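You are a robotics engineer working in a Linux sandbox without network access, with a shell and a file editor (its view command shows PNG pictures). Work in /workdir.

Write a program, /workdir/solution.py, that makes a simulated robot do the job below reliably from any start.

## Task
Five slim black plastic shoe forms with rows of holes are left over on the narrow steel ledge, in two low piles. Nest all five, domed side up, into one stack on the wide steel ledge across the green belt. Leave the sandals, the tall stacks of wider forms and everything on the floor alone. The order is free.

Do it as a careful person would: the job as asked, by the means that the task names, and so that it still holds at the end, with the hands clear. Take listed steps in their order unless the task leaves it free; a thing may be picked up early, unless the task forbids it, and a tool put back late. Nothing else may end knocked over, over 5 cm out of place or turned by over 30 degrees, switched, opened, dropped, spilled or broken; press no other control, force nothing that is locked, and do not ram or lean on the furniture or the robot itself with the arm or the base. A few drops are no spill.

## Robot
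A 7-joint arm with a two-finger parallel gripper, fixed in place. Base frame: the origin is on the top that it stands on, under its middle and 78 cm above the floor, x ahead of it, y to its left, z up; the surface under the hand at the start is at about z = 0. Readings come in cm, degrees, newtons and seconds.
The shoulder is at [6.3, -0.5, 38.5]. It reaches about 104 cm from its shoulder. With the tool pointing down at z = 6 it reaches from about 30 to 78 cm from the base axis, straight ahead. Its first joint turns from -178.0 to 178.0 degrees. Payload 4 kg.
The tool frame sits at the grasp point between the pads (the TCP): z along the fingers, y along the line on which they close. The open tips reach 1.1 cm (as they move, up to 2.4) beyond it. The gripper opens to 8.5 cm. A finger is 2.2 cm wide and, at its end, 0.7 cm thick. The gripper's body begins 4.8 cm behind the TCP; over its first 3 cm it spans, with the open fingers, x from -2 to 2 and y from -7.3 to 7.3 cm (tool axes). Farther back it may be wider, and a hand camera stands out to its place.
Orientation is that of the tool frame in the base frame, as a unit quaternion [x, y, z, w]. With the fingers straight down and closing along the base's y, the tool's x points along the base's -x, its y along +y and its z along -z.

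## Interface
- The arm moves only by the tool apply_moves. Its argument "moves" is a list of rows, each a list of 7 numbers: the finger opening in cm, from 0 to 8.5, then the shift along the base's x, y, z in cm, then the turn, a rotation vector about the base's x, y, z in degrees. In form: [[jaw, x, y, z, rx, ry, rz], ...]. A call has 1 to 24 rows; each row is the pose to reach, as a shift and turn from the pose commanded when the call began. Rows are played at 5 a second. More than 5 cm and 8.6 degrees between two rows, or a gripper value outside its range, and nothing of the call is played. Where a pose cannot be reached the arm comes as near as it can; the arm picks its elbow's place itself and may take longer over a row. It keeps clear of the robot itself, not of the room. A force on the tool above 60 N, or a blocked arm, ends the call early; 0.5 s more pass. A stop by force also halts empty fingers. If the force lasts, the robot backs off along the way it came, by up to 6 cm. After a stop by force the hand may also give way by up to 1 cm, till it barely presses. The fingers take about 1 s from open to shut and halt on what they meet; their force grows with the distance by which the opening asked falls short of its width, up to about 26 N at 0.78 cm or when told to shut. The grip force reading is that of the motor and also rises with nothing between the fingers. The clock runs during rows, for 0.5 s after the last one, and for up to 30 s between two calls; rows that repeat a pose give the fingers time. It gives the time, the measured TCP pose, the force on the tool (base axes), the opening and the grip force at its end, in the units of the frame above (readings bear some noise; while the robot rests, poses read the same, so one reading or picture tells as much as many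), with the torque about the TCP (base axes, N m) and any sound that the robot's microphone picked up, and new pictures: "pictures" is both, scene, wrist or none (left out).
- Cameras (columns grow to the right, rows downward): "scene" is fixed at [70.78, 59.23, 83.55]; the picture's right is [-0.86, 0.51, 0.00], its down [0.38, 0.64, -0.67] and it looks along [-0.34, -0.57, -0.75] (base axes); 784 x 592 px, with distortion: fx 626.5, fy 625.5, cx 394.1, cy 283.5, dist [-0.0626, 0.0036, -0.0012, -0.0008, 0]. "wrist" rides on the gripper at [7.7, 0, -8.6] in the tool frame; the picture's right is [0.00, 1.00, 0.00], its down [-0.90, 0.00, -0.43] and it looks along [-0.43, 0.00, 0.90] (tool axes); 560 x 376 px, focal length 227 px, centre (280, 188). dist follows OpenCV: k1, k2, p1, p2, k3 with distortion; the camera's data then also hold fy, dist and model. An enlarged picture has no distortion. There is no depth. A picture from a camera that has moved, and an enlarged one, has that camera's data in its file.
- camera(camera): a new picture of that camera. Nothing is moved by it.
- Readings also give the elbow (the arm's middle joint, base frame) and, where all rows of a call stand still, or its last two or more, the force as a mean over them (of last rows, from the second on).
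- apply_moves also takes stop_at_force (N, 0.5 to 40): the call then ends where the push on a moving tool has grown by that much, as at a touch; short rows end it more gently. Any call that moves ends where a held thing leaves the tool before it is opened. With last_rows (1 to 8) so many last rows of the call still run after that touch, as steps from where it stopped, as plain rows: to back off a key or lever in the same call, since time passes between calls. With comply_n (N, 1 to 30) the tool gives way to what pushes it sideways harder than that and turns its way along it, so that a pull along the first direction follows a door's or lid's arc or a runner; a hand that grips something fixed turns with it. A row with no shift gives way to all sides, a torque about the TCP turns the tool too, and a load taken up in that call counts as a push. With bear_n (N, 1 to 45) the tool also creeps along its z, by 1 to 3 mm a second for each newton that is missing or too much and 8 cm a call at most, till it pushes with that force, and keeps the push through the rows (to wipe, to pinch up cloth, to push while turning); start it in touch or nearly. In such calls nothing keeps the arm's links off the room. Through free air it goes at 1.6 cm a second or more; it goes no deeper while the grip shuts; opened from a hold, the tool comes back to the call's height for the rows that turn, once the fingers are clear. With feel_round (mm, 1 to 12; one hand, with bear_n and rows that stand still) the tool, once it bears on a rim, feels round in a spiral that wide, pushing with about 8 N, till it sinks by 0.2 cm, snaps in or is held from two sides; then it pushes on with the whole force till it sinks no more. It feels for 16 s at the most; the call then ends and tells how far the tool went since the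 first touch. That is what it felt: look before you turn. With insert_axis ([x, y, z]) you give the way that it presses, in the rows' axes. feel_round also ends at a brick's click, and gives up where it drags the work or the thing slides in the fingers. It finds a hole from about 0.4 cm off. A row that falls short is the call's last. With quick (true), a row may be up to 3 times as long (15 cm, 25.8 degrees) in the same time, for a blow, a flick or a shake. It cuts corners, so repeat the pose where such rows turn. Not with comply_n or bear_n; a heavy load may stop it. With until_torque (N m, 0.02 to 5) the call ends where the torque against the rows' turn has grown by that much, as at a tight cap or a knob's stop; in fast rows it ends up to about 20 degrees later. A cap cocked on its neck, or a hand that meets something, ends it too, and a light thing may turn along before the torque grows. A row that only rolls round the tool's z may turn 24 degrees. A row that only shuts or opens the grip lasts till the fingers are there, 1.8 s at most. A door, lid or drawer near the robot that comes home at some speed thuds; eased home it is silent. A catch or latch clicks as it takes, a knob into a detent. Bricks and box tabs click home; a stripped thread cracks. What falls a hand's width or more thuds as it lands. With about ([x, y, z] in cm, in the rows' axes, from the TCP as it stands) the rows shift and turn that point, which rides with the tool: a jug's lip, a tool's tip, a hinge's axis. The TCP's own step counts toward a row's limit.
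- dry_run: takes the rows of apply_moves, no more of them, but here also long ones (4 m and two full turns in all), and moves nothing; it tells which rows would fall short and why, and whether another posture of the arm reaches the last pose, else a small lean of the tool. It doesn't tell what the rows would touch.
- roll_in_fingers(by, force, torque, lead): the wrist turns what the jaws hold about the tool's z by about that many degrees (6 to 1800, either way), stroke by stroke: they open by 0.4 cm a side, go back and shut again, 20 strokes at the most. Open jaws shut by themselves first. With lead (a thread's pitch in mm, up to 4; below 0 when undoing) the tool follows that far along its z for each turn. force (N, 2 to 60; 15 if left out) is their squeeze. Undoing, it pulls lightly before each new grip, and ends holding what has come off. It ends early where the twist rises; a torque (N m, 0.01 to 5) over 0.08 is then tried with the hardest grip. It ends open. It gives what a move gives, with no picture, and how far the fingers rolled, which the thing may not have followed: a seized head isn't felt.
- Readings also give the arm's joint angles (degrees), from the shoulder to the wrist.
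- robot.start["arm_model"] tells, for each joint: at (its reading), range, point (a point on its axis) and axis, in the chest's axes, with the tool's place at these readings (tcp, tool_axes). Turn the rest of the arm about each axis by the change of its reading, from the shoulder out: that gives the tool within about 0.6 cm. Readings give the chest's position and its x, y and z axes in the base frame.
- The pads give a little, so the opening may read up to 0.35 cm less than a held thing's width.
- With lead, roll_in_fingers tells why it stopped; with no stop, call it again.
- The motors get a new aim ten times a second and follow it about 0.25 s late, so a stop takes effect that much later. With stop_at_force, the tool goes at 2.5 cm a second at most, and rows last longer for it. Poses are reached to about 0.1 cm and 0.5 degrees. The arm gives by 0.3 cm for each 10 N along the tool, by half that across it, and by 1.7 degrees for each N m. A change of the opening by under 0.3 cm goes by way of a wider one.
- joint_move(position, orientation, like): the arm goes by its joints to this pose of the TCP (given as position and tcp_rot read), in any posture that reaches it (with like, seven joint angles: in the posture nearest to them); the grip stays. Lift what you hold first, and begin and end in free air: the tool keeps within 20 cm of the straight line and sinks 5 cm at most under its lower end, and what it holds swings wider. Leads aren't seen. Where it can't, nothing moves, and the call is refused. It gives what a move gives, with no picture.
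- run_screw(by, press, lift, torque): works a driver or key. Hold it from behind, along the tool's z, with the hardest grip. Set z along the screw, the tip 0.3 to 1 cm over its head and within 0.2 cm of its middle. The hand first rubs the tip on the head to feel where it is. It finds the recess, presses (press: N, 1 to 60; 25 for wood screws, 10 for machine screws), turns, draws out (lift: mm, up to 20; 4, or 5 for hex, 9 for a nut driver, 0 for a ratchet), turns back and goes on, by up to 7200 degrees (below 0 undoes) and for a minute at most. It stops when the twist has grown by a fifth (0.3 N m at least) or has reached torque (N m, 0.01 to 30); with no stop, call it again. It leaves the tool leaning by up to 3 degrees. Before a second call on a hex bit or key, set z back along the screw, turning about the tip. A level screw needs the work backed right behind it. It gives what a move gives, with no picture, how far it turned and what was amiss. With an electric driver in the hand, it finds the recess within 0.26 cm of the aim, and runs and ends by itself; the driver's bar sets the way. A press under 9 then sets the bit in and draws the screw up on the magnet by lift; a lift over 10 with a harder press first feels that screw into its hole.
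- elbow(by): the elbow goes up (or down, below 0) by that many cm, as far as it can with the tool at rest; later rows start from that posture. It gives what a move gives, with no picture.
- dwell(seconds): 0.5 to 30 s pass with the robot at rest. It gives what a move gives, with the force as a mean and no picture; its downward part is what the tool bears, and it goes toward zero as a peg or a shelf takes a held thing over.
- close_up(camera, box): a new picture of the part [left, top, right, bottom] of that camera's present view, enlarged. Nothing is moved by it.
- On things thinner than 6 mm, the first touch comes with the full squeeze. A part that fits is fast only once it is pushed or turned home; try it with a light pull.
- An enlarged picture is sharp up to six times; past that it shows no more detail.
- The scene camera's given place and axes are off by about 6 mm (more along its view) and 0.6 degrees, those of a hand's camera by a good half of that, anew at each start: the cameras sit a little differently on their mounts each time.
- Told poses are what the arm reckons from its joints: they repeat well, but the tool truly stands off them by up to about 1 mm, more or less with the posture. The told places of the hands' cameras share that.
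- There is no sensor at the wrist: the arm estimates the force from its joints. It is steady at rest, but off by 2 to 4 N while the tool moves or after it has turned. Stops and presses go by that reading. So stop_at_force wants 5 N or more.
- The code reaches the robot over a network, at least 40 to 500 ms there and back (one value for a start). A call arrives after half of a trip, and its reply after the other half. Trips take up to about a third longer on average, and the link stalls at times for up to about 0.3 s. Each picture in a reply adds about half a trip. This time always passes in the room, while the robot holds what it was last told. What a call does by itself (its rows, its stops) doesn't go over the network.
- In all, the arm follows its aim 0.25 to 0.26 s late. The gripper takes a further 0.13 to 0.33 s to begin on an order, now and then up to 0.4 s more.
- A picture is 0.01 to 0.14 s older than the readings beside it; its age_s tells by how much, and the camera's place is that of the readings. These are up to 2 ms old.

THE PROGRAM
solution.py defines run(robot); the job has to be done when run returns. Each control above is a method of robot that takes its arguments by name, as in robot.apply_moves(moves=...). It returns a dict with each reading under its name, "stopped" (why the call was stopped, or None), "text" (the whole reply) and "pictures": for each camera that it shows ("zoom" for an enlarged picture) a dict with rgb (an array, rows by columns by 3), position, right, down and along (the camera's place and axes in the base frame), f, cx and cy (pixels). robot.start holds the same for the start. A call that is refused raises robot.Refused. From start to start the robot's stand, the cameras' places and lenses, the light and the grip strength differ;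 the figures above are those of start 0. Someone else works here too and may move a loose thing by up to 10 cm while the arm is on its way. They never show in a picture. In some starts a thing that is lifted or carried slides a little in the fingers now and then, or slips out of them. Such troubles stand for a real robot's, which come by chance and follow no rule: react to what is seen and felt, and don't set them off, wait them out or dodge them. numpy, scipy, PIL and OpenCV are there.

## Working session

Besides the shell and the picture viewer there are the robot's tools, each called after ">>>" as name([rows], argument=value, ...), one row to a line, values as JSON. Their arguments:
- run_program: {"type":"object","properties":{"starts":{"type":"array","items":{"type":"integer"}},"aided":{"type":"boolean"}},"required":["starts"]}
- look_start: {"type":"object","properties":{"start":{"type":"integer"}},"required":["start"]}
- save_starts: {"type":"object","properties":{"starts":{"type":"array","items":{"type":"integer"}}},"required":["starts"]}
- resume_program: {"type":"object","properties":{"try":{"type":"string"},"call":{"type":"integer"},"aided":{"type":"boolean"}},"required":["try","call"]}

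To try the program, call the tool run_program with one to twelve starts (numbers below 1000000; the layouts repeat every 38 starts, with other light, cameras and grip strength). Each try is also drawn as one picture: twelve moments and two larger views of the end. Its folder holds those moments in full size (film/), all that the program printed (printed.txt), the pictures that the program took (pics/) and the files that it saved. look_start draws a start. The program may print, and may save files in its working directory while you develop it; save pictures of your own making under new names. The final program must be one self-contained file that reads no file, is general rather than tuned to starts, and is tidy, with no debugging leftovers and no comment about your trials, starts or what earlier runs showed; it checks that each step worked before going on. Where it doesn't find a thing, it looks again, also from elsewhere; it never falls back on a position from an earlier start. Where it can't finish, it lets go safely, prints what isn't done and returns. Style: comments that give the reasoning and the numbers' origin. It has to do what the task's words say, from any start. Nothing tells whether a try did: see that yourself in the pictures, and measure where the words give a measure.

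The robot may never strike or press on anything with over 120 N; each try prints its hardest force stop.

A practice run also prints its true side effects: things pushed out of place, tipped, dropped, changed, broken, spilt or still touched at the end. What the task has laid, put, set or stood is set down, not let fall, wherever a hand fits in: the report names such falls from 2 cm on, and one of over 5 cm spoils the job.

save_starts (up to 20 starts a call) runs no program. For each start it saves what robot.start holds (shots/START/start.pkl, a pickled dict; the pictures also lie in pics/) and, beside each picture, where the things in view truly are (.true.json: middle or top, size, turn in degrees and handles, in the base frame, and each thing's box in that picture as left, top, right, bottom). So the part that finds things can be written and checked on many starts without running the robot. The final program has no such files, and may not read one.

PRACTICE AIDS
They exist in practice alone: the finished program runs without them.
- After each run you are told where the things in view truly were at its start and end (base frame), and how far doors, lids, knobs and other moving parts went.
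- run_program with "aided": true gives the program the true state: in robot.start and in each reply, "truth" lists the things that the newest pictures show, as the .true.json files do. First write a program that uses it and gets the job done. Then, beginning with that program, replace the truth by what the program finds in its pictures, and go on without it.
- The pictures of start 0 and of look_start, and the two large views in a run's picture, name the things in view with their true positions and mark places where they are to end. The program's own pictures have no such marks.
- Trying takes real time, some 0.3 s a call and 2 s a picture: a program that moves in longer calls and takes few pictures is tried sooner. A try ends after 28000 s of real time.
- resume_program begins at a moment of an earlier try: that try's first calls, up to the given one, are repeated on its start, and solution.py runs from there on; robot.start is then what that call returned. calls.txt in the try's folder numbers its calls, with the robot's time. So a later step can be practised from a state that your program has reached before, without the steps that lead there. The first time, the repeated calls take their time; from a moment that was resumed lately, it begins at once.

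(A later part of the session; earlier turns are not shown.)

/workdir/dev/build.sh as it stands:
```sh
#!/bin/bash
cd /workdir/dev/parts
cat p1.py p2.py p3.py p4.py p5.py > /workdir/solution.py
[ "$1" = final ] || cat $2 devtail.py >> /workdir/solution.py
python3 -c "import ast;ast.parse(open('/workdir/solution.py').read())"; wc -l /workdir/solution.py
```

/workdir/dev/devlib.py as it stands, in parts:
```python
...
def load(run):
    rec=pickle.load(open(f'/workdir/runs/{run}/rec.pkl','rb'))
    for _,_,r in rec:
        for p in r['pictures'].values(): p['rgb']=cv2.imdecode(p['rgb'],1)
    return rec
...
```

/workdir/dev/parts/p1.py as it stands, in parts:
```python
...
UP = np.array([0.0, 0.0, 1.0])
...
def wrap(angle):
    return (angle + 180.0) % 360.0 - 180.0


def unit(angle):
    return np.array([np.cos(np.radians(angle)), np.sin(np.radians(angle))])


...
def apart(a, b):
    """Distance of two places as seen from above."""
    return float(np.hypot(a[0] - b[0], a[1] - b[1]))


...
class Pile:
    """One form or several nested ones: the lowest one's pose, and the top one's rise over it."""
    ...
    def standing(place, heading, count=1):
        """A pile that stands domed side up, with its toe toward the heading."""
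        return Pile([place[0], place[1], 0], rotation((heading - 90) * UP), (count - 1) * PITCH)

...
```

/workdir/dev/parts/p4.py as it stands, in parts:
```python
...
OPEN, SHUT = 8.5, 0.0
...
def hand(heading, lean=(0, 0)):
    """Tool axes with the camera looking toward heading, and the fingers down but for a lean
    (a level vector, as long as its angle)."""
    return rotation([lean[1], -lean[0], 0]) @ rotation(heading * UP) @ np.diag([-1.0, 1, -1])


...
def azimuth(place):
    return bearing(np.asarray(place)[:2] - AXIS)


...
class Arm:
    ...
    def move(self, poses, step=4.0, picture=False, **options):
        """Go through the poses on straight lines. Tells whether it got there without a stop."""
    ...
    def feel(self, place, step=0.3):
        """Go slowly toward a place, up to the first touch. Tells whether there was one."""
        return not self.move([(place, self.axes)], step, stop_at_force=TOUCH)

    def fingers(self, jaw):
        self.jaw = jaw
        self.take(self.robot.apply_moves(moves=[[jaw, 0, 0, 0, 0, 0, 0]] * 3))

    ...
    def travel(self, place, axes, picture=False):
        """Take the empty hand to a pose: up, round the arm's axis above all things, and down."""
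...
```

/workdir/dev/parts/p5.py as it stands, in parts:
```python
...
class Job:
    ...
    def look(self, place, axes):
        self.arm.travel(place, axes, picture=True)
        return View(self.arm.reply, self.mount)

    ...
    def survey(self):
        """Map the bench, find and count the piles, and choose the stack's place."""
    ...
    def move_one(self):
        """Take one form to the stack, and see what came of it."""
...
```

```bash
cd /workdir; cat dev/parts/p4.py dev/parts/p5.py
```

```text
# ---------------------------------------------------------------- the arm

SHOULDER = np.r_[AXIS, 38.5]
WRIST = 30.95               # from the wrist's centre to the TCP, by the arm's model
REACH = 72.0                # from the shoulder to the wrist's centre, with the elbow still a little bent
CAMERA = np.array([7.7, 0, -8.6])       # the hand camera's place in the tool frame
CAMERA_TILT = 25.5          # it looks toward the fingers by this much
HIGH = 24.0                 # the empty hand travels at this height, well over the tall stacks (16 cm)
OPEN, SHUT = 8.5, 0.0
TOUCH = 6.0                 # the force reading errs by up to 4 N while the arm moves


def hand(heading, lean=(0, 0)):
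    """Tool axes with the camera looking toward heading, and the fingers down but for a lean
    (a level vector, as long as its angle)."""
    return rotation([lean[1], -lean[0], 0]) @ rotation(heading * UP) @ np.diag([-1.0, 1, -1])


def heading_and_lean(axes):
    fingers = axes[:, 2]
    lean = np.degrees(np.arccos(np.clip(-fingers[2], -1, 1))) * unit(bearing(fingers))
    return bearing(-(rotation([-lean[1], lean[0], 0]) @ axes)[:, 0]), lean


def azimuth(place):
    return bearing(np.asarray(place)[:2] - AXIS)


def in_reach(place, axes):
    return np.linalg.norm(place - WRIST * axes[:, 2] - SHOULDER) <= REACH


def leaned(pivot, place, axes):
    """A tool pose, leaned outward about a pivot as far as the arm's reach asks for."""
    for angle in np.arange(0, 60, 0.5):
        turn = rotation(angle * np.r_[unit(azimuth(pivot) - 90), 0])
        pose = pivot + turn @ (place - pivot), turn @ axes
        if in_reach(*pose):
            return pose
    raise Unfinished("a place is out of the arm's reach")


class Arm:
    """Moves to poses in the base frame; a pose is the TCP's place and the tool's axes."""

    def __init__(self, robot):
        self.robot, self.jaw = robot, OPEN
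        self.take(robot.start)

    def take(self, reply):
        self.reply, self.width = reply, reply["gripper_width"]
        self.place = np.array(reply["position"], float)
        self.axes = Rotation.from_quat(reply["tcp_rot"]).as_matrix()

    @property
    def holding(self):
        # A form is over 5 cm wide wherever the fingers can hold it.
        return self.jaw == SHUT and self.width > 5 and "left the tool" not in (self.reply["stopped"] or "")

    def move(self, poses, step=4.0, picture=False, **options):
        """Go through the poses on straight lines. Tells whether it got there without a stop."""
        rows, (place, axes) = [], (self.place, self.axes)
        for next_place, next_axes in poses:
            shift, turn = next_place - place, rotation_vector(next_axes @ axes.T)
            count = int(max(1, np.ceil(np.linalg.norm(shift) / step), np.ceil(np.linalg.norm(turn) / 7.5)))
            rows += [(place + shift * t, rotation(turn * t) @ axes) for t in np.arange(1, count + 1) / count]
            place, axes = next_place, next_axes
        if picture:
            rows.append(rows[-1])       # the arm lags, and a picture is older than its readings
        was_holding = self.holding
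        while rows:
            # Each call's turns stay under 180 degrees, so their rotation vectors don't flip.
            part, rows = rows[:22], rows[22:]
            moves = [[self.jaw, *(place - self.place), *rotation_vector(axes @ self.axes.T)] for place, axes in part]
            if picture and not rows:
                options["pictures"] = "wrist"
            self.take(self.robot.apply_moves(moves=np.round(moves, 3).tolist(), **options))
            if self.reply["stopped"] or (was_holding and not self.holding):
                return False
        return True

    def feel(self, place, step=0.3):
        """Go slowly toward a place, up to the first touch. Tells whether there was one."""
        return not self.move([(place, self.axes)], step, stop_at_force=TOUCH)

    def fingers(self, jaw):
        self.jaw = jaw
        self.take(self.robot.apply_moves(moves=[[jaw, 0, 0, 0, 0, 0, 0]] * 3))

    def wrist_turn(self, place, axes):
        """By how much the heading has to change, the way round that spares the last joint its
        end stop. That joint reads about 180 + heading - azimuth."""
        swing = wrap(azimuth(place - WRIST * axes[:, 2]) - azimuth(self.place - WRIST * self.axes[:, 2]))
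        joint = self.reply["joint angles"][6]
        turn = heading_and_lean(axes)[0] - heading_and_lean(self.axes)[0]
        return wrap(joint + turn - swing) - joint + swing

    def travel(self, place, axes, picture=False):
        """Take the empty hand to a pose: up, round the arm's axis above all things, and down."""
        turn = self.wrist_turn(place, axes)
        poses = []
        if apart(place, self.place) > 3 or abs(turn) > 15:
            (heading, lean), end_lean = heading_and_lean(self.axes), heading_and_lean(axes)[1]
            first, last = (np.array([apart(p, AXIS), azimuth(p), max(p[2], HIGH)]) for p in (self.place, place))
            length = np.linalg.norm((last - first) * [1, np.radians(max(first[0], last[0])), 1])
            for t in np.linspace(0, 1, int(max(length / 3.7, np.hypot(turn, apart(lean, end_lean)) / 7)) + 2):
                radius, angle, z = first + (last - first) * t
                point = np.r_[AXIS + radius * unit(angle), z]
                poses.append(leaned(point, point, hand(heading + turn * t, lean + (end_lean - lean) * t)))
        if not self.move(poses + [(place, axes)], picture=picture):
            raise Unfinished("the arm was stopped on its way: " + self.reply["stopped"])

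    def raise_elbow(self):
        """The elbow drifts sideways over many moves; up high it is clear of everything."""
        out = unit(azimuth(self.place - WRIST * self.axes[:, 2]) + 90)
        if abs((np.array(self.reply["elbow"][:2]) - AXIS) @ out) > 12:
            self.take(self.robot.elbow(by=15))


# ---------------------------------------------------------------- the job

# The grip, in the form's frame: at its widest part, with the finger tips just under its rim.
# Lower forms stay behind then, and the pads press on the rim, not on the sloping wall.
GRIP = np.array([0, -1.8, 1.05])
TIPS = np.array(tool_box((-1.1, 1.1), (-4.0, 4.0), (1.45,)))        # the finger tips' corners at that width
STAND_OFF = 7.0             # from this far back the whole pile shows between the open fingers
SURE = 0.8                  # a right fit has 0.9 of its outline on edges, a wrong one under 0.7


def grip_pose(pile):
    """The tool pose that takes a pile's top form: the fingers close across it, and come from
    as nearly above as the arm's reach allows."""
    place = pile.place + pile.axes @ (GRIP + pile.rise * UP)
    choices = [pile.axes @ hand(90) @ rotation([0, pitch, 0]) for pitch in range(-50, 51)]
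    for axes in sorted(choices, key=lambda axes: axes[2, 2]):
        raised = place - UP * min((place + TIPS @ axes.T)[:, 2].min(), 0)
        if in_reach(raised, axes) and in_reach(raised - STAND_OFF * axes[:, 2], axes):
            return raised, axes
    raise Unfinished("a form lies out of the arm's reach")


class Job:
    def __init__(self, robot):
        self.arm = Arm(robot)
        self.mount = np.zeros(6)
        self.piles = []         # all forms that are known and not in the hand
        self.bench = None
        self.spot = None        # where the stack is to stand

    # ------------------------------------------------------------ looking

    def look(self, place, axes):
        self.arm.travel(place, axes, picture=True)
        return View(self.arm.reply, self.mount)

    def look_at(self, target, distance, side=180, slant=10):
        """Look at a place with the camera that far from it and slanting by that much, toward
        the bearing that is side degrees round from the outward one."""
        target = np.r_[target[:2], 2.0]
        heading = azimuth(target) + side
        axes = hand(heading, (slant - CAMERA_TILT) * unit(heading))
        sight = np.r_[np.sin(np.radians(slant)) * unit(heading), -np.cos(np.radians(slant))]
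        place, axes = leaned(target, target - distance * sight - axes @ CAMERA, axes)
        place[2] = max(place[2], HIGH - 2)
        return self.look(*leaned(place, place, axes))

    def look_round(self, target):
        """Three views of a place: from above, and slanting from its right and from its left."""
        return [self.look_at(target, 32, side, slant) for side, slant in ((90, 40), (180, 10), (270, 40))]

    def sweep(self, azimuths):
        """Views from high up, in turn from nearer and from farther out."""
        rings = ((50, 15), (66, 25))
        return [self.look(np.r_[AXIS + radius * unit(angle), 48], hand(angle + 180, lean * unit(angle)))
                for k, angle in enumerate(azimuths) for radius, lean in [rings[k % 2]]]

    def survey(self):
        """Map the bench, find and count the piles, and choose the stack's place."""
        side = np.sign(azimuth(self.arm.place)) or 1
        views = self.sweep(side * np.linspace(50, -50, 5))
        self.bench = Bench(views)
        found = find_piles(views, self.bench.narrow > -3, [])
        if len(found) < 2:
            views += self.sweep(side * np.linspace(-90, 90, 8))
            found = find_piles(views, self.bench.narrow > -3, [])
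        if not found:
            raise Unfinished("no slim form is seen on the narrow ledge")
        for pile in found:
            self.measure(pile)
        for view in views:
            view.set_mount(self.mount)
        self.bench.update(views, found)
        self.spot = self.bench.stack_place(self.piles)

    def measure(self, pile):
        """Fit a pile from three sides, which also tells how the camera sits on its mount."""
        for _ in range(3):
            views = self.look_round(pile.place)
            pile = find_standing(views[::-1][:1], pile.place, 13, pile.count)
            mount = self.mount.copy()
            pile = fit(views, fit(views, pile, STANDING, mount), STANDING, mount, reach=0.6)
            # Each view on its own has to agree, or the pile was moved between them.
            if min(fit([view], pile, 0 * STANDING, reach=0.25).support for view in views) > 0.65:
                self.mount = mount
                self.piles.append(pile)
                return

    def swap(self, old, new):
        self.piles = [pile for pile in self.piles if pile is not old] + ([new] if new else [])

    @property
    def stack(self):
        """The pile that stands at the chosen place, or as far from it as it may have been moved."""
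        near = [pile for pile in self.piles if pile.stands and apart(pile.place, self.spot) < 12
                and self.bench.wide[cell_of(pile.place)] > 5]
        return max(near, key=lambda pile: (pile.count, -apart(pile.place, self.spot)), default=None)

    @property
    def missing(self):
        return FORMS - sum(pile.count for pile in self.piles)

    def close_look(self, pile):
        """Look at a pile from just over its grip, till it is where the hand expects it.
        Returns it as seen, or None if it isn't there."""
        for _ in range(4):
            place, axes = grip_pose(pile)
            view = self.look(place - STAND_OFF * axes[:, 2], axes)
            seen = fit([view], pile, STANDING)
            if seen.support < SURE:
                seen = find_standing([view], pile.place, 12, pile.count)
            if seen.support < SURE:
                return None
            self.swap(pile, seen)
            if abs(seen.points() - pile.points())[:, :2].max() < 0.5:
                return seen
            pile = seen
        return None

    def sort_out(self, place):
        """Find out anew what lies round a place."""
        views = self.look_round(place)
        near = [pile for pile in self.piles if apart(pile.place, place) < 18]
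        self.piles = [pile for pile in self.piles if pile not in near]
        region = (np.linalg.norm(CELLS[..., :2] - place[:2], axis=-1) < 22) & (self.bench.top > -2)
        for pile in find_piles(views, region, self.piles):
            pile = fit(views, pile, STANDING)
            if pile.support > SURE:
                self.piles.append(pile)

    # ------------------------------------------------------------ handling

    def pick(self, pile):
        """Grip a pile's top form. Returns its pose in the tool frame, or None."""
        arm = self.arm
        place, axes = grip_pose(pile)
        arm.move([(place - (STAND_OFF - 0.5) * axes[:, 2], axes)])
        if arm.feel(place, step=0.5):
            return None
        if pile.count == 1 and pile.stands:
            # Open tips reach 0.35 cm less far than gripping ones; the belt lies lower than the ledges.
            arm.feel(place - 1.2 * UP, step=0.15)
            arm.move([(arm.place + 0.35 * UP, arm.axes)])
        arm.fingers(SHUT)
        if not 6.9 < arm.width < 7.7:       # the rim is 7.4 cm wide
            arm.fingers(OPEN)
            return None
        self.swap(pile, Pile(pile.place, pile.axes, pile.rise - PITCH) if pile.count > 1 else None)
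        offset = arm.axes.T @ (pile.place + pile.rise * pile.axes[:, 2] - arm.place)
        return Pile(offset * [1, 0, 1], arm.axes.T @ pile.axes)

    def pose_with(self, held, form):
        """The tool pose that holds the form in a given pose."""
        axes = form.axes @ held.axes.T
        return form.place - axes @ held.place, axes

    def carry(self, held, goal):
        """Carry the held form to over a goal. Far out its toe points at the arm, so that it can
        be gripped again wherever it may come to lie."""
        arm = self.arm
        start = Pile(arm.place + arm.axes @ held.place, arm.axes @ held.axes)
        way = self.bench.route(start.place, goal.place, self.piles)
        first = arm.reply["joint angles"][6]
        first += wrap(start.heading - azimuth(start.place) - 180 - first)
        last = wrap(goal.heading - azimuth(goal.place) - 180)
        run = np.linspace(0, 1, len(way))
        turning = min(25 / len(way), 0.5)       # each of the two turns takes 25 cm of the way
        sides = first * (1 - run / turning).clip(0) + last * (1 - (1 - run) / turning).clip(0)
        poses = [(arm.place + UP * max(way[0, 2] - start.points()[:, 2].min(), 0), arm.axes)]
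        for k in [*range(2, len(way) - 1, 2), len(way) - 1]:
            form = Pile.standing(way[k], azimuth(way[k]) + 180 + sides[k])
            form.place[2] = way[k, 2]
            place, axes = leaned(form.place, *self.pose_with(held, form))
            lowest = (place + held.points() @ axes.T)[:, 2].min()
            poses.append((place + UP * (way[k, 2] - lowest), axes))
        return arm.move(poses, step=3)

    def nest(self, held, stack):
        """Bring the held form over the stack from its toe, open rear first: that way it passes
        2 cm over its seat and needn't be lifted over the dome."""
        def over(ahead, height):
            return self.pose_with(held, Pile(stack.place + stack.axes @ [0, ahead, stack.rise + PITCH + height], stack.axes))
        if not self.arm.move([over(14, 2), over(10, 2)], step=2, picture=True):
            return False
        return self.arm.move([over(-0.25, 2)], step=2)

    def set_down(self):
        """Lower the held form till it bears on something, and let go."""
        arm = self.arm
        arm.feel(arm.place - UP * (arm.place[2] - 0.5))
        arm.fingers(OPEN)

    def move_one(self):
        """Take one form to the stack, and see what came of it."""
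        arm, stack = self.arm, self.stack
        goal = (Pile.standing(self.spot, azimuth(self.spot) + 180) if stack is None
                else Pile(stack.place + 14 * stack.axes[:, 1], stack.axes))
        total = self.bench.ways_from(goal.place, self.piles)[0]
        pile = min((pile for pile in self.piles if pile is not stack), key=lambda pile: total[cell_of(pile.place)])
        # Things may have been moved: see the place where the way crosses the belt, and the pile's.
        way = self.bench.route(pile.place, goal.place, [other for other in self.piles if other is not pile])
        crossing = way[np.argmax(self.bench.belt[cell_of(way)])]
        views = [self.look_at(place, 45, slant=0) for place in (crossing, pile.place)]
        arm.raise_elbow()
        self.bench.update(views, self.piles, slant=0.6)
        place = pile.place
        pile = self.close_look(pile)
        held = pile and self.pick(pile)
        if not held:
            return self.sort_out(place)
        if not (self.carry(held, goal) and (stack is None or self.nest(held, stack))):
            place = arm.place
            if arm.holding:
                self.set_down()
            else:
                arm.fingers(OPEN)
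            return self.sort_out(place)
        self.set_down()
        grown = goal if stack is None else Pile(stack.place, stack.axes, stack.rise + PITCH)
        self.swap(stack, grown)
        seen = self.close_look(grown)
        if seen is None or seen.count != grown.count:
            self.sort_out(grown.place)

    def work(self):
        self.survey()
        for _ in range(4 * FORMS):
            if all(pile is self.stack for pile in self.piles):
                break
            self.move_one()
        if self.stack is None or self.stack.count < FORMS:
            raise Unfinished("not all five forms are in the stack")
        self.sort_out(self.stack.place)


def run(robot):
    job = Job(robot)
    try:
        job.work()
        print("Done: five forms are nested on the wide ledge.")
    except Unfinished as reason:
        print("Not done:", reason)
```

```bash
cd /workdir; cat dev/parts/devtail.py; cat dev/lg.py; cat dev/devlib.py
```

```text
# ---- development only
import pickle, traceback, time
_LOG = []; _REC = []
def _slim(r): return [t for t in r.get('truth') or [] if t['name'].startswith('slim')]
def _d(p):
    if isinstance(p, Pile): return 'P(%.1f,%.1f,%.1f h%.0f t%.0f n%.2f s%.2f)' % (*p.place, p.heading, np.degrees(np.arccos(np.clip(p.axes[2,2],-1,1))), p.rise/PITCH+1, p.support)
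    if isinstance(p, (list, tuple)): return '[' + ' '.join(_d(q) for q in p) + ']'
    if isinstance(p, np.ndarray): return str(p.round(1).tolist()) if p.size < 7 else 'arr'
    if isinstance(p, View): return 'view'
    return str(p)
class _Proxy:
    def __init__(s, robot): s.r = robot; s.start = robot.start; s.Refused = robot.Refused; s.n = 0
    def __getattr__(s, name):
        def call(**k):
            r = getattr(s.r, name)(**k); s.n += 1
            q = dict(r); q['pictures'] = {c: dict(p, rgb=cv2.imencode('.png', p['rgb'])[1]) for c, p in (r.get('pictures') or {}).items()}
            _REC.append((name, k, q))
            if 'position' in r:
                _LOG.append('      #%d %s%s t%.1f p%s w%.2f f%s J7 %.0f el%s %s%s %s' % (s.n, name[:5], len(k.get('moves', [])), r['clock'], r['position'], r['gripper_width'], r['contact_force'], r['joint angles'][6], np.round(r['elbow']).tolist(), 'PIC ' if r.get('pictures') else '', (r['stopped'] or '')[:70],
                    ' '.join('(%.1f,%.1f,%.1f y%.0f t%.0f)' % (*t['centre'], t['yaw'], t['tilt']) for t in _slim(r)) if r.get('pictures') else ''))
            return r
        return call
def _trace(name):
    f = getattr(Job, name)
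    def g(self, *a, **k):
        _LOG.append('> %s %s' % (name, _d(a)))
        out = f(self, *a, **k)
        _LOG.append('< %s %s | %s' % (name, _d(out), _d(self.piles)) + (' mount ' + str(self.mount.round(2)) if name == 'measure' else ''))
        _COUNT[name] = _COUNT.get(name, 0) + 1
        return out
    setattr(Job, name, g)
_COUNT = {}
for _n in [n for n, f in vars(Job).items() if callable(f) and n not in ('__init__', 'look', 'look_at', 'look_round', 'sweep', 'pose_with', 'swap', 'work')]: _trace(_n)
_run = run
def run(robot):
    p = _Proxy(robot)
    try: _run(p)
    except Exception: _LOG.append(traceback.format_exc()); print(traceback.format_exc()[-500:])
    print('calls', p.n, {k: v for k, v in _COUNT.items() if k in ('pick', 'sort_out')}, 'lost', sum('left the tool' in (r.get('stopped') or '') for _, _, r in _REC))
    open('log.txt', 'w').write('\n'.join(_LOG) + '\n'); pickle.dump(_REC, open('rec.pkl', 'wb'))
import sys,re
run=sys.argv[1]; a=int(sys.argv[2]) if len(sys.argv)>2 else 0; b=int(sys.argv[3]) if len(sys.argv)>3 else 9999
full=len(sys.argv)>4
n=0; last=None
for l in open(f'/workdir/runs/{run}/log.txt'):
    l=l.rstrip(); m=re.match(r'\s+#(\d+)',l)
    if m: n=int(m.group(1))
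    if not a<=n<=b: continue
    if m:
        l=re.sub(r' el\[[^\]]*\]| f\[[^\]]*\]','',l.strip()); l=re.sub(r'stopped in row (\d+): the force on.*?(aske?d? |ask )',r'TOUCH\1 ',l)
        t=re.findall(r'\([^()]* t-?\d+\)',l); l=re.sub(r'\s*\([^()]* t-?\d+\)','',l)
        new=[x for x in t if x not in (last or [])]
        if t: last=t
        if full or new or 'stopped' in l: print(' ',l[:130],' '.join(new))
    elif full or re.match(r'< (sort_out|pick|measure|find)',l) or 'None |' in l and 'close_look' in l or 'False' in l or not l[:1] in '<>':
        print(l[:230] if not full else l.split('|')[0][:150] if not l.startswith('< sort') else l[:230])
import pickle,time
for n in ('p1','p2','p3'):
    try: exec(open(f'/workdir/dev/parts/{n}.py').read())
    except FileNotFoundError: pass
np.set_printoptions(precision=2,suppress=True,linewidth=170)
def draw(view,piles,scale=1,gamma=0.6):
    im=(255*(view.rgb[...,::-1]/255.)**gamma).astype(np.uint8).copy()
    im[view.clear==0]=(im[view.clear==0]*0.7+[60,0,0]).astype('u1')
    im=cv2.resize(im,None,fx=scale,fy=scale,interpolation=cv2.INTER_CUBIC)
    for p in piles:
        h=cv2.convexHull(view.project(p.points())[0]); cv2.polylines(im,[np.int32(((h+.5)*scale-.5)*16)],True,(0,0,255),1,cv2.LINE_AA,4)
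    return im
def sheet(ims,cols,path='/tmp/v/a.png'):
    while len(ims)%cols: ims.append(np.zeros_like(ims[0]))
    cv2.imwrite(path,np.vstack([np.hstack(ims[i:i+cols]) for i in range(0,len(ims),cols)]))
def slim(r): return [t for t in r['truth'] if t['name'].startswith('slim')]
def err(p,r):
    T=[t for t in slim(r) if apart(t['centre'],p.place)<5]
    if not T: return 'none'
    c=np.mean([t['centre'] for t in T],0); d=p.axes.T@(p.place-c)
    return 'dx %.2f dy %.2f dyaw %.1f n %.2f sup %.2f'%(d[0],d[1],wrap(p.heading-90-T[0]['yaw']),p.rise/PITCH+1,p.support)
def drawmap(b,piles=(),ways=(),pts=(),k=3):
    im=np.zeros(RADIUS.shape+(3,),'u1')+30
    im[b.top>0]=(170,170,170); im[b.wide>0]=(210,210,210); im[b.belt>0]=(90,130,90); im[~b.seen]//=2
    im[b.busy]=(0,200,230); im[b.sandals]=(255,120,0); im[b.tall]=(0,0,160)
    for p in piles: im[footprint(p)]=(0,0,0)
    im=cv2.resize(im,None,fx=k,fy=k,interpolation=cv2.INTER_NEAREST)
    px=lambda q:(int((q[1]+110.5)*k),int((q[0]+105.5)*k))
    for w in ways:
        for q in w: cv2.circle(im,px(q),1,(0,255,0) if q[2]<LOW+.1 else (255,0,255),-1)
    for q in pts: cv2.circle(im,px(q),4,(0,0,255),-1)
    return im[::-1,::-1][:135*k,15*k:-15*k].copy()
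def load(run):
    rec=pickle.load(open(f'/workdir/runs/{run}/rec.pkl','rb'))
    for _,_,r in rec:
        for p in r['pictures'].values(): p['rgb']=cv2.imdecode(p['rgb'],1)
    return rec
def truepiles(r):
    T=sorted(slim(r),key=lambda t:t['centre'][2]); G=[]
    for t in T:
        for g in G:
            if apart(g[0]['centre'],t['centre'])<3: g.append(t); break
        else: G.append([t])
    return G
```

View /workdir/start0/pics/000_scene.png

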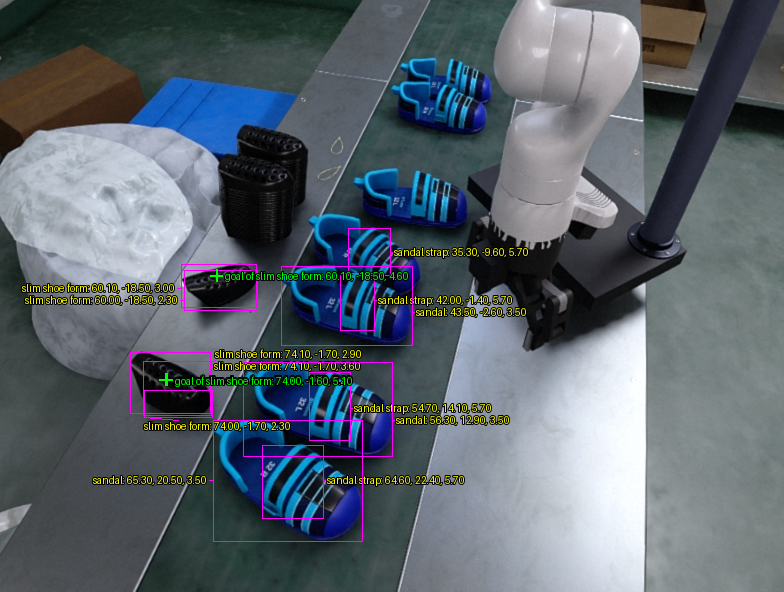

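View /workdir/runs/010_start5/film.png

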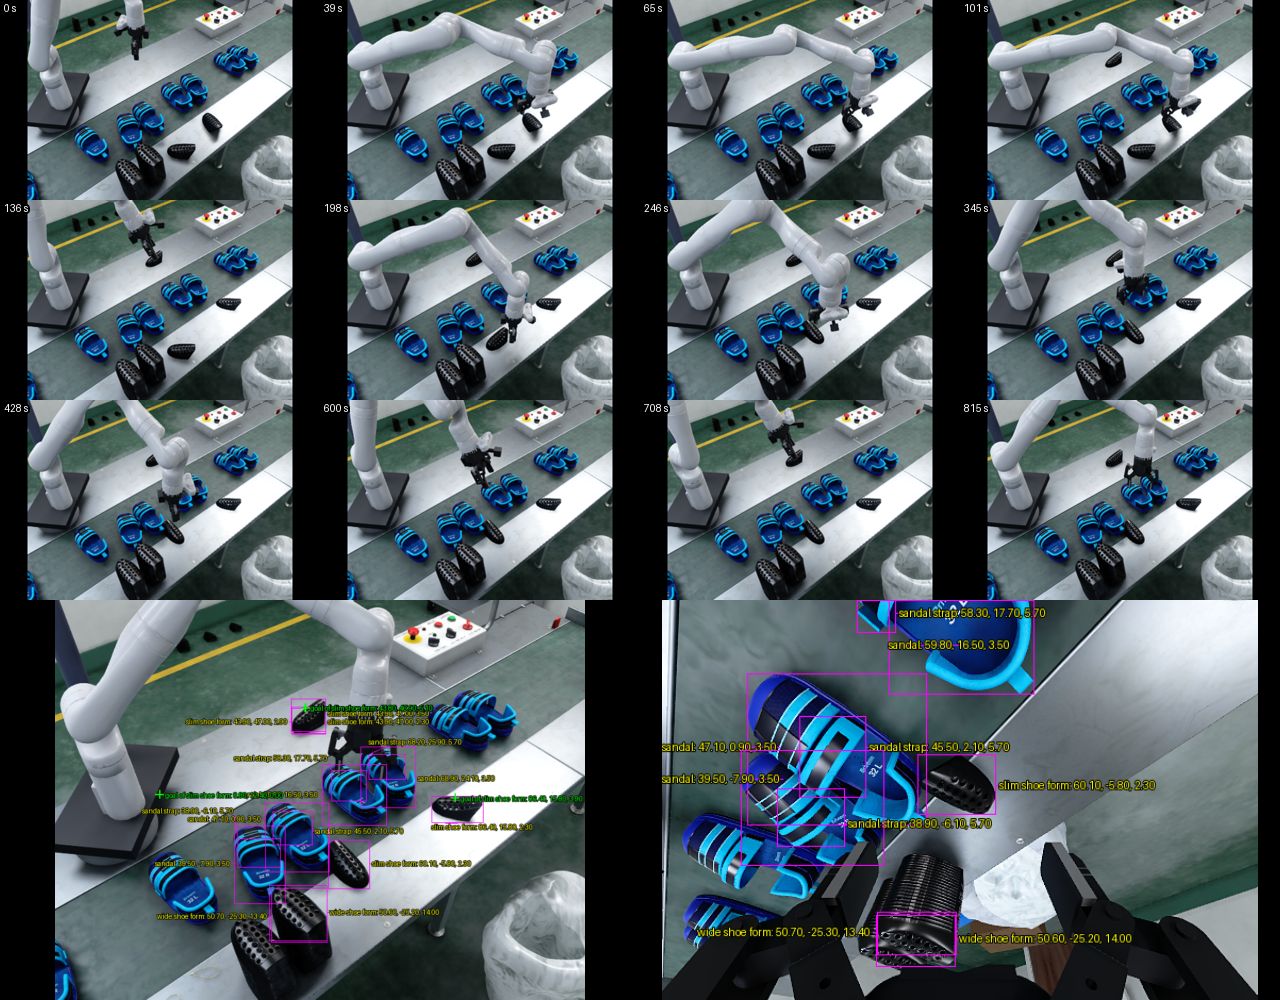

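```bash
cd /workdir; python3 dev/lg.py 009_start3 0 200 f | head -150
```

```text
> survey []
  #1 apply22 t5.1 p[38.1, 38.29, 48.07] w8.51 J7 7 PIC (74.1,-1.7,3.6 y33 t0) (74.1,-1.7,2.9 y33 t0) (74.0,-1.7,2.3 y33 t0) (60.1,-18.5,3.0 y92 t0) (60.0,-18.5,2.3 y92 t0)
  #2 apply12 t8.6 p[65.89, 27.94, 47.9] w8.51 J7 12 PIC 
  #3 apply12 t12.0 p[55.93, -0.04, 48.0] w8.51 J7 12 PIC 
  #4 apply12 t15.5 p[65.85, -27.89, 48.04] w8.51 J7 17 PIC 
  #5 apply12 t18.9 p[38.14, -38.23, 48.0] w8.51 J7 17 PIC 
> measure [P(73.5,-1.2,-0.0 h123 t0 n2.81 s0.93)]
  #6 apply19 t25.7 p[73.22, -12.15, 21.98] w8.51 J7 -64 PIC 
  #7 apply17 t30.2 p[73.91, -1.25, 23.22] w8.51 J7 23 PIC 
  #8 apply17 t34.6 p[73.68, 9.74, 22.0] w8.51 J7 82 PIC 
< measure None 
> measure [P(59.9,-18.2,0.0 h-178 t0 n1.42 s0.97)]
  #9 apply22 t40.3 p[63.47, -19.98, 24.01] w8.51 J7 -7 
  #10 apply10 t43.2 p[56.31, -28.57, 21.95] w8.51 J7 -42 PIC 
  #11 apply17 t47.6 p[60.31, -18.33, 23.18] w8.51 J7 34 PIC 
  #12 apply17 t52.1 p[63.46, -7.82, 22.03] w8.51 J7 82 PIC 
  #13 apply22 t57.7 p[58.79, -24.41, 23.98] w8.51 J7 -12 
  #14 apply8 t60.1 p[56.48, -28.9, 21.98] w8.51 J7 -42 PIC 
  #15 apply17 t64.6 p[60.45, -18.58, 23.17] w8.51 J7 34 PIC 
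  #16 apply17 t69.0 p[63.56, -8.02, 21.97] w8.51 J7 82 PIC 
< measure None 
< survey None 
> move_one []
  #17 apply16 t73.5 p[71.35, 32.33, 35.97] w8.51 J7 17 PIC 
  #18 apply13 t77.2 p[70.74, -1.66, 35.9] w8.51 J7 25 PIC 
> close_look [P(74.0,-1.7,0.0 h123 t0 n3.06 s1.00)]
  #19 apply15 t81.3 p[74.99, -3.17, 9.34] w8.51 J7 -38 PIC 
< close_look P(74.0,-1.6,0.0 h123 t0 n3.12 s1.00) 
> pick [P(74.0,-1.6,0.0 h123 t0 n3.12 s1.00)]
  #20 apply1 t82.6 p[74.99, -3.16, 8.75] w8.51 J7 -38 
  #21 apply13 t86.0 p[75.03, -3.08, 2.32] w8.51 J7 -37 
  #22 apply3 t87.9 p[75.05, -3.08, 2.41] w7.44 J7 -37 
< pick P(-1.8,0.0,1.1 h180 t180 n1.00 s0.00) 
> carry [P(-1.8,0.0,1.1 h180 t180 n1.00 s0.00) P(43.0,46.0,0.0 h-129 t0 n1.00 s0.00)]
  #23 apply22 t93.2 p[76.99, 32.86, 5.32] w7.44 J7 10 
  #24 apply19 t97.8 p[44.08, 47.34, 3.57] w7.44 J7 25 
< carry True 
> set_down []
  #25 apply11 t100.7 p[44.11, 47.47, 1.53] w7.44 J7 24 stopped in row 10: the force on the tool changed by as much as was ask 
  #26 apply3 t102.5 p[44.13, 47.47, 1.53] w8.51 J7 24 
< set_down None 
> close_look [P(43.0,46.0,0.0 h-129 t0 n1.00 s0.00)]
  #27 apply3 t104.0 p[44.09, 47.33, 8.49] w8.51 J7 24 PIC (42.9,46.4,2.3 y143 t0) (74.1,-1.6,2.9 y33 t0) (74.1,-1.6,2.3 y33 t0)
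< close_look P(42.8,46.3,0.0 h-127 t0 n1.22 s0.97) 
< move_one None 
> move_one []
  #28 apply16 t108.3 p[71.18, 32.53, 35.92] w8.51 J7 21 PIC 
  #29 apply13 t112.0 p[70.75, -1.54, 35.86] w8.51 J7 29 PIC 
> close_look [P(74.0,-1.6,0.0 h123 t0 n2.12 s0.00)]
  #30 apply15 t116.0 p[75.06, -3.08, 8.7] w8.51 J7 -36 PIC 
< close_look P(74.0,-1.6,0.0 h123 t0 n2.19 s1.00) 
> pick [P(74.0,-1.6,0.0 h123 t0 n2.19 s1.00)]
  #31 apply1 t117.3 p[75.0, -3.23, 8.31] w8.51 J7 -36 
  #32 apply14 t121.0 p[74.98, -3.05, 1.79] w8.51 J7 -36 
  #33 apply3 t123.2 p[75.02, -3.04, 1.87] w7.44 J7 -36 
< pick P(-1.7,0.0,1.1 h-180 t180 n1.00 s0.00) 
> carry [P(-1.7,0.0,1.1 h-180 t180 n1.00 s0.00) P(34.3,35.1,0.0 h-127 t0 n1.00 s0.00)]
  #34 apply22 t128.5 p[76.7, 33.06, 5.15] w7.44 J7 12 
  #35 apply22 t133.8 p[41.61, 31.27, 3.71] w7.44 J7 46 
  #36 apply5 t135.7 p[35.39, 36.48, 3.57] w7.44 J7 47 
< carry True 
> nest [P(-1.7,0.0,1.1 h-180 t180 n1.00 s0.00) P(42.8,46.3,0.0 h-127 t0 n1.22 s0.97)]
  #37 apply5 t137.5 p[37.85, 39.8, 3.94] w7.44 J7 40 PIC (36.8,38.5,5.0 y143 t0)
  #38 apply5 t139.6 p[43.88, 47.64, 3.83] w7.44 J7 29 
< nest True 
> set_down []
  #39 apply12 t142.4 p[43.87, 47.65, 1.82] w7.44 J7 30 stopped in row 10: the force on the tool changed by as much as was ask 
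  #40 apply3 t144.2 p[43.87, 47.66, 1.81] w8.51 J7 30 
< set_down None 
> close_look [P(42.8,46.3,0.0 h-127 t0 n2.22 s0.00)]
  #41 apply3 t145.7 p[43.83, 47.63, 8.88] w8.51 J7 28 PIC (42.9,46.5,2.3 y143 t0) (42.8,46.3,2.9 y143 t0)
< close_look P(42.9,46.3,0.0 h-127 t0 n2.32 s1.00) 
< move_one None 
> move_one []
  #42 apply16 t150.0 p[71.1, 32.64, 35.86] w8.51 J7 24 PIC 
  #43 apply13 t153.6 p[70.79, -1.57, 35.96] w8.51 J7 33 PIC 
  #44 elbow0 t156.0 p[70.81, -1.56, 35.96] w8.51 J7 16 
> close_look [P(74.0,-1.6,0.0 h123 t0 n1.19 s0.00)]
  #45 apply15 t159.9 p[74.97, -3.11, 8.34] w8.51 J7 -42 PIC 
< close_look P(74.1,-1.6,0.0 h123 t0 n1.22 s1.00) 
> pick [P(74.1,-1.6,0.0 h123 t0 n1.22 s1.00)]
  #46 apply1 t161.2 p[75.04, -3.12, 8.02] w8.51 J7 -42 
  #47 apply14 t164.8 p[75.05, -3.16, 1.43] w8.51 J7 -42 
  #48 apply8 t167.0 p[75.09, -3.14, 1.07] w8.51 J7 -42 stopped in row 7: the force on the tool changed by as much as was aske 
  #49 apply1 t168.1 p[75.13, -3.2, 1.45] w8.51 J7 -42 
  #50 apply3 t169.9 p[75.13, -3.19, 1.54] w7.33 J7 -42 
< pick P(-1.9,0.0,1.4 h-180 t180 n1.00 s0.00) 
> carry [P(-1.9,0.0,1.4 h-180 t180 n1.00 s0.00) P(34.4,35.2,0.0 h-127 t0 n1.00 s0.00)]
  #51 apply22 t175.3 p[75.52, 34.62, 5.19] w7.33 J7 5 
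  #52 apply22 t180.6 p[39.58, 31.44, 4.07] w7.33 J7 22 
  #53 apply4 t182.2 p[35.41, 36.71, 3.79] w7.33 J7 21 
< carry True 
> nest [P(-1.9,0.0,1.4 h-180 t180 n1.00 s0.00) P(42.9,46.3,0.0 h-127 t0 n2.32 s1.00)]
  #54 apply5 t184.1 p[38.0, 39.85, 4.81] w7.33 J7 19 PIC (36.8,38.3,5.6 y142 t0)
  #55 apply5 t186.2 p[44.06, 47.84, 4.88] w7.33 J7 14 
< nest True 
> set_down []
  #56 apply15 t189.2 p[44.03, 47.85, 2.72] w7.33 J7 14 stopped in row 10: the force on the tool changed by as much as was ask 
  #57 apply3 t191.0 p[44.03, 47.84, 2.71] w8.51 J7 14 
< set_down None 
> close_look [P(42.9,46.3,0.0 h-127 t0 n3.32 s0.00)]
  #58 apply3 t192.6 p[43.93, 47.69, 9.39] w8.51 J7 13 PIC (43.0,46.5,2.3 y143 t0) (42.8,46.3,3.5 y143 t0)
< close_look P(42.9,46.4,0.0 h-127 t0 n3.30 s1.00) 
< move_one None 
> move_one []
  #59 apply16 t196.9 p[71.28, 32.39, 35.96] w8.51 J7 12 PIC 
  #60 apply20 t201.9 p[56.94, -17.4, 35.92] w8.51 J7 20 PIC 
> close_look [P(60.0,-18.5,0.0 h-178 t0 n2.33 s0.99)]
  #61 apply11 t205.3 p[61.84, -18.39, 8.84] w8.51 J7 39 PIC 
< close_look P(60.0,-18.4,0.0 h-178 t0 n2.20 s0.99) 
> pick [P(60.0,-18.4,0.0 h-178 t0 n2.20 s0.99)]
  #62 apply1 t206.6 p[61.83, -18.43, 8.3] w8.51 J7 40 
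  #63 apply14 t210.2 p[61.81, -18.32, 1.72] w8.51 J7 41 
  #64 apply3 t212.6 p[61.85, -18.35, 1.8] w7.44 J7 40 
< pick P(-1.8,0.0,1.1 h-180 t180 n1.00 s0.00) 
> carry [P(-1.8,0.0,1.1 h-180 t180 n1.00 s0.00) P(34.4,35.2,0.0 h-127 t0 n1.00 s0.00)]
  #65 apply22 t218.0 p[83.97, 10.35, 5.33] w7.44 J7 8 
  #66 apply22 t223.4 p[62.25, 43.82, 3.48] w7.44 J7 6 
  #67 apply18 t227.9 p[35.55, 36.65, 3.59] w7.44 J7 26 
< carry True 
> nest [P(-1.8,0.0,1.1 h-180 t180 n1.00 s0.00) P(42.9,46.4,0.0 h-127 t0 n3.30 s1.00)]
  #68 apply4 t229.5 p[37.99, 39.95, 5.12] w7.44 J7 24 PIC (36.9,38.5,6.3 y143 t2) (60.0,-18.4,2.3 y92 t0)
  #69 apply5 t231.7 p[43.99, 47.81, 5.04] w7.44 J7 17 
< nest True 
> set_down []
  #70 apply16 t234.7 p[44.05, 47.88, 2.92] w7.44 J7 17 stopped in row 11: the force on the tool changed by as much as was ask 
  #71 apply3 t236.8 p[43.97, 47.83, 2.94] w8.51 J7 17 
< set_down None 
> close_look [P(42.9,46.4,0.0 h-127 t0 n4.30 s0.00)]
  #72 apply3 t238.2 p[44.02, 47.76, 10.05] w8.51 J7 16 PIC (43.1,46.6,2.3 y143 t0) (42.9,46.4,2.9 y143 t0) (42.9,46.3,3.5 y143 t0) (42.9,46.3,4.1 y143 t0)
< close_look P(43.0,46.5,0.0 h-127 t0 n4.41 s1.00) 
< move_one None 
> move_one []
  #73 apply16 t242.5 p[71.18, 32.42, 35.95] w8.51 J7 15 PIC 
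  #74 apply20 t247.6 p[56.89, -17.34, 35.83] w8.51 J7 25 PIC 
> close_look [P(60.0,-18.4,0.0 h-178 t0 n1.20 s0.00)]
  #75 apply11 t250.8 p[61.88, -18.36, 8.47] w8.51 J7 42 PIC 
< close_look P(60.0,-18.4,0.0 h-178 t0 n1.23 s1.00) 
> pick [P(60.0,-18.4,0.0 h-178 t0 n1.23 s1.00)]
  #76 apply1 t252.1 p[61.76, -18.41, 7.98] w8.51 J7 43 
  #77 apply14 t255.7 p[61.79, -18.27, 1.47] w8.51 J7 44 
  #78 apply9 t257.9 p[61.79, -18.26, 1.06] w8.51 J7 44 stopped in row 7: the force on the tool changed by as much as was aske 
  #79 apply1 t258.9 p[61.81, -18.29, 1.4] w8.51 J7 44 
  #80 apply3 t260.8 p[61.81, -18.25, 1.54] w7.33 J7 44 
< pick P(-1.8,0.0,1.4 h-180 t180 n1.00 s0.00) 
> carry [P(-1.8,0.0,1.4 h-180 t180 n1.00 s0.00) P(34.5,35.3,0.0 h-127 t0 n1.00 s0.00)]
  #81 apply22 t266.1 p[84.32, 15.14, 5.71] w7.33 J7 8 
  #82 apply22 t272.1 p[58.02, 41.42, 3.81] w7.33 J7 15 
  #83 apply15 t276.0 p[35.56, 36.81, 3.96] w7.29 J7 31 
< carry True 
```

```bash
cd /workdir; cat > dev/drops.py <<'E'
import sys,glob,os; sys.path.insert(0,'dev')
import pickle, numpy as np
from scipy.spatial.transform import Rotation
np.set_printoptions(precision=1,suppress=True)
def slim(r): return [t for t in r.get('truth') or [] if t['name'].startswith('slim')]
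for d in sorted(sum([glob.glob(f'runs/{a}*') for a in sys.argv[1:]],[])):
    if not os.path.exists(d+'/rec.pkl'): continue
    rec=pickle.load(open(d+'/rec.pkl','rb'))
    for i,(n,k,r) in enumerate(rec):
        if 'left the tool' in (r.get('stopped') or ''):
            p=np.array(r['position']); p0=np.array(rec[i-1][2]['position'])
            way=p0+np.array(k['moves'])[:,1:4]; j=np.argmin(np.linalg.norm(way-p,axis=1))
            v=way[j]-(way[j-1] if j else p0)
            ax=Rotation.from_quat(r['tcp_rot']).as_matrix(); h=np.degrees(np.arctan2(-ax[1,0],-ax[0,0]))
            before=[t['centre'] for q in rec[:i] for t in slim(q[2])]
            T=[t for q in rec[i+1:i+6] if q[2].get('pictures') for t in slim(q[2]) if all(np.linalg.norm(np.subtract(t['centre'],b))>1 for b in before[-25:])]
            s=''
            if T:
                t=min(T,key=lambda t:np.linalg.norm(np.subtract(t['centre'],p))); e=np.subtract(t['centre'],p); u=v[:2]/max(np.linalg.norm(v[:2]),1e-6)
                s='-> %s along %.1f side %.1f dh %.0f tilt %.0f n %.1f'%(np.array(t['centre']),e[:2]@u,u[0]*e[1]-u[1]*e[0],(t['yaw']+90-h+180)%360-180,t['tilt'],(t['centre'][0]-t['centre'][1])/2**.5)
            print(d[5:],'#%d'%(i+1),r['stopped'][8:18],'p',p,'v',v,'h %.0f w %.1f'%(h,r['gripper_width']),s)
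E
python3 dev/drops.py 009 010
```

```text
010_start0 #19 in row 11: p [84.   8.1  5.8] v [ 0.4  1.  -1.2] h 161 w 0.2 -> [84.4 -1.8  2.3] along -9.2 side -3.7 dh -58 tilt 0 n 61.0
010_start15 #53 in row 3:  p [36.7 34.2  4.2] v [-1.3  1.4 -0. ] h -134 w 5.6 -> [35.3 32.4  2.3] along -0.4 side 2.3 dh 3 tilt 0 n 2.1
010_start15 #96 in row 11: p [43.  31.7  4.1] v [-1.9 -0.6  0. ] h -140 w 0.3 -> [49.6 35.   2.3] along -7.3 side -1.2 dh -17 tilt 0 n 10.3
010_start15 #109 in row 11: p [38.2 33.8  5.5] v [-1.5  1.2  0. ] h -134 w 1.9 -> [40.4 35.7  2.3] along -0.5 side -2.9 dh -13 tilt 0 n 3.3
010_start18 #83 in row 11: p [78.5 31.3  5.7] v [-1.2  1.6 -0.1] h -156 w 3.7 -> [80.1 28.9  2. ] along -2.9 side 0.2 dh -5 tilt 0 n 36.2
010_start2 #32 in row 17: p [58.4 43.1  3.4] v [-1.4 -1.4  0. ] h -140 w 0.2 -> [63.8 47.7  2.3] along -7.0 side 0.4 dh 2 tilt 3 n 11.4
010_start2 #65 in row 10: p [65.  47.1  4.7] v [-1.9  0.2 -0.4] h -141 w 4.5 -> [65.9 47.9  2.3] along -0.8 side -0.8 dh -1 tilt 3 n 12.7
010_start2 #108 in row 18: p [70.  46.   5.7] v [-1.7  0.9 -0.3] h -144 w 3.2 -> [71.7 45.   2. ] along -2.0 side 0.1 dh 1 tilt 0 n 18.9
010_start2 #122 in row 3:  p [36.3 36.6  4.1] v [-0.3  1.7  0. ] h -129 w 5.8 -> [35.4 35.2  2.3] along -1.2 side 1.2 dh 3 tilt 0 n 0.1
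010_start5 #61 in row 7:  p [67.7 -6.3  3.8] v [-0.  2.  0.] h -176 w 0.0 -> [61.4 -9.4  2.3] along -3.0 side 6.3 dh 46 tilt 0 n 50.1
010_start5 #75 in row 10: p [65.9 -5.6  4.6] v [ 0.8  0.6 -1.5] h -138 w 0.0 -> [59.9 -5.7  2.3] along -4.9 side 3.5 dh 91 tilt 0 n 46.4
```

```bash
cd /workdir; cat > dev/parts/x1.py <<'E'

def _work(self):
    arm=self.arm
    self.survey()
    self.move_one()
    def truth():
        self.look(arm.place*[1,1,0]+[0,0,22], hand(azimuth(arm.place)+180))
        T=[t for t in arm.reply['truth'] if t['name'].startswith('slim')]
        t=min(T,key=lambda t:apart(t['centre'],arm.place)); return Pile.standing(t['centre'],t['yaw']+90),t
    p,t=truth()
    n=np.r_[unit(-45),0]; s=np.r_[unit(45),0]
    for jaw,lean,d,rel in [(0,0,(0,-8),1),(0,0,(0,8),1),(0,0,(8,0),1),(2.5,0,(-8,0),1),(0,30,(0,-8),1),(0,30,(0,8),1),(0,0,22*n,0),(0,0,8*s,0),(0,0,-24*n,0),(2.5,0,22*n,0),(2.5,0,-24*n,0)]:
        d=p.axes@np.r_[d,0] if rel else d
        top=p.place+p.axes@[0,0,3.5]
        axes=hand(p.heading,lean*unit(azimuth(top)))
        place=top-2.4*axes[:,2]
        arm.travel(place+3*UP,axes); arm.fingers(jaw); arm.fingers(jaw)
        arm.feel(place-2*UP,step=0.2); f0=arm.reply['contact_force']; z=arm.place[2]
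        ok=arm.move([(arm.place+d,axes)],step=0.8); f1=arm.reply['contact_force']
        arm.move([(arm.place+5*UP,axes)]); arm.fingers(OPEN)
        q,t=truth(); print(jaw,lean,'want',d[:2].round(1),'got',(q.place-p.place)[:2].round(1),'turn %.0f tilt %.0f z%.1f'%(wrap(q.heading-p.heading),t['tilt'],t['centre'][2]),'touch z %.2f'%z,f0,f1); p=q
Job.work=_work
E
dev/build.sh dev x1.py
```

```text
906 /workdir/solution.py
```

>>> run_program(starts=[3], aided=true)

```text
start 3: the program ran to its end; ended at 241 s after 83 calls; force stops 0; side effects: none; picture: runs/011_start3/film.png
truly, at the start (base frame, cm): slim shoe form middle [74.1, -1.7, 3.6], turned 33.0 degrees; slim shoe form middle [74.1, -1.7, 2.9], turned 33.0 degrees; slim shoe form middle [74.0, -1.7, 2.3], turned 33.0 degrees; slim shoe form middle [60.1, -18.5, 3.0], turned 92.0 degrees; slim shoe form middle [60.0, -18.5, 2.3], turned 92.0 degrees; sandal strap middle [54.7, 14.1, 5.7], turned to -0.0 degrees (shut 0.0, open 125.0); sandal strap middle [64.6, 22.4, 5.7], turned to -0.0 degrees (shut 0.0, open 125.0); sandal middle [56.3, 12.9, 3.5], turned 43.0 degrees; sandal middle [65.3, 20.5, 3.5], turned 28.0 degrees
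truly, at the end (base frame, cm): slim shoe form middle [58.8, 52.6, 2.9], turned 141.0 degrees; slim shoe form middle [59.1, 52.9, 2.3], turned 141.0 degrees; slim shoe form middle [73.8, -1.8, 2.3], turned 33.0 degrees; slim shoe form middle [60.1, -18.5, 3.0], turned 92.0 degrees; slim shoe form middle [60.0, -18.5, 2.3], turned 92.0 degrees; sandal strap middle [84.4, 44.1, 5.7], turned to -0.0 degrees (shut 0.0, open 125.0); sandal middle [86.1, 43.1, 3.5], turned 49.0 degrees; sandal strap middle [64.6, 22.4, 5.7], turned to -0.0 degrees (shut 0.0, open 125.0); sandal middle [65.3, 20.5, 3.5], turned 28.0 degrees; sandal strap middle [93.5, 52.6, 5.7], turned to -0.0 degrees (shut 0.0, open 125.0); sandal middle [94.7, 51.0, 3.5], turned 42.0 degrees; sandal strap middle [54.7, 14.1, 5.7], turned to -0.0 degrees (shut 0.0, open 125.0); sandal middle [56.3, 12.9, 3.5], turned 43.0 degrees; emergency stop middle [71.9, 83.8, 10.0], slid to 0.0 (shut 0.0, open 0.8)
truly, parts that move: sandal strap turns from 0 (shut) to 125 (open) degrees: -0 at the start, -0 to -0 on the way, -0 at the end; sandal strap turns from 0 (shut) to 125 (open) degrees: -0 at the start, -0 to -0 on the way, -0 at the end; sandal strap turns from 0 (shut) to 125 (open) degrees: -0 at the start, -0 to -0 on the way, -0 at the end; sandal strap turns from 0 (shut) to 125 (open) degrees: -0 at the start, -0 to -0 on the way, -0 at the end; sandal strap turns from 0 (shut) to 125 (open) degrees: -0 at the start, -0 to -0 on the way, -0 at the end; sandal strap turns from 0 (shut) to 125 (open) degrees: -0 at the start, -0 to -0 on the way, -0 at the end; emergency stop slides from 0 (shut) to 8 (open) mm: 0 at the start, 0 to 0 on the way, 0 at the end; direction switch turns from 0 (shut)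 to 90 (open) degrees: 0 at the start, 0 to 0 on the way, 0 at the end
0 0 want [4.9 6.3] got [4.7 6. ] turn -1 tilt 0 z2.3 touch z 6.81 [-0.2, 0.4, 0.9] [-0.8, -0.1, 3.5]
0 0 want [-5.  -6.2] got [-0.2 -0.3] turn 0 tilt 0 z2.9 touch z 6.81 [0.6, 0.1, 1.4] [0.6, -0.2, 0.4]
0 0 want [-6.2  5. ] got [-0.1  0.2] turn 1 tilt 0 z2.9 touch z 6.74 [-0.6, 0.4, 1.6] [0.5, 1.2, -0.1]
2.5 0 want [ 6.3 -4.9] got [ 6.3 -5. ] turn 0 tilt 0 z2.9 touch z 6.38 [0.7, 0.0, 2.2] [-0.3, 0.7, 1.0]
0 30 want [4.9 6.3] got [4.6 6.1] turn -1 tilt 0 z2.9 touch z 6.51 [-1.0, 0.3, 1.7] [-1.5, -1.2, 4.8]
0 30 want [-5.  -6.2] got [0.1 0.1] turn 0 tilt 0 z2.9 touch z 6.53 [0.9, 0.0, 0.4] [0.9, 0.0, -0.6]
   self.take(self.robot.apply_moves(moves=np.round(moves, 3).tolist(), **options))
              ~~~~~~~~~~~~~~~~~~~~~~^^^^^^^^^^^^^^^^^^^^^^^^^^^^^^^^^^^^^^^^^^^^^^
  File "solution.py", line 881, in call
    r = getattr(s.r, name)(**k); s.n += 1
           ~~~~~~~~~~~~^^
Refused: row 1 steps farther than a row can; nothing moved

calls 82 {'pick': 1} lost 0
```

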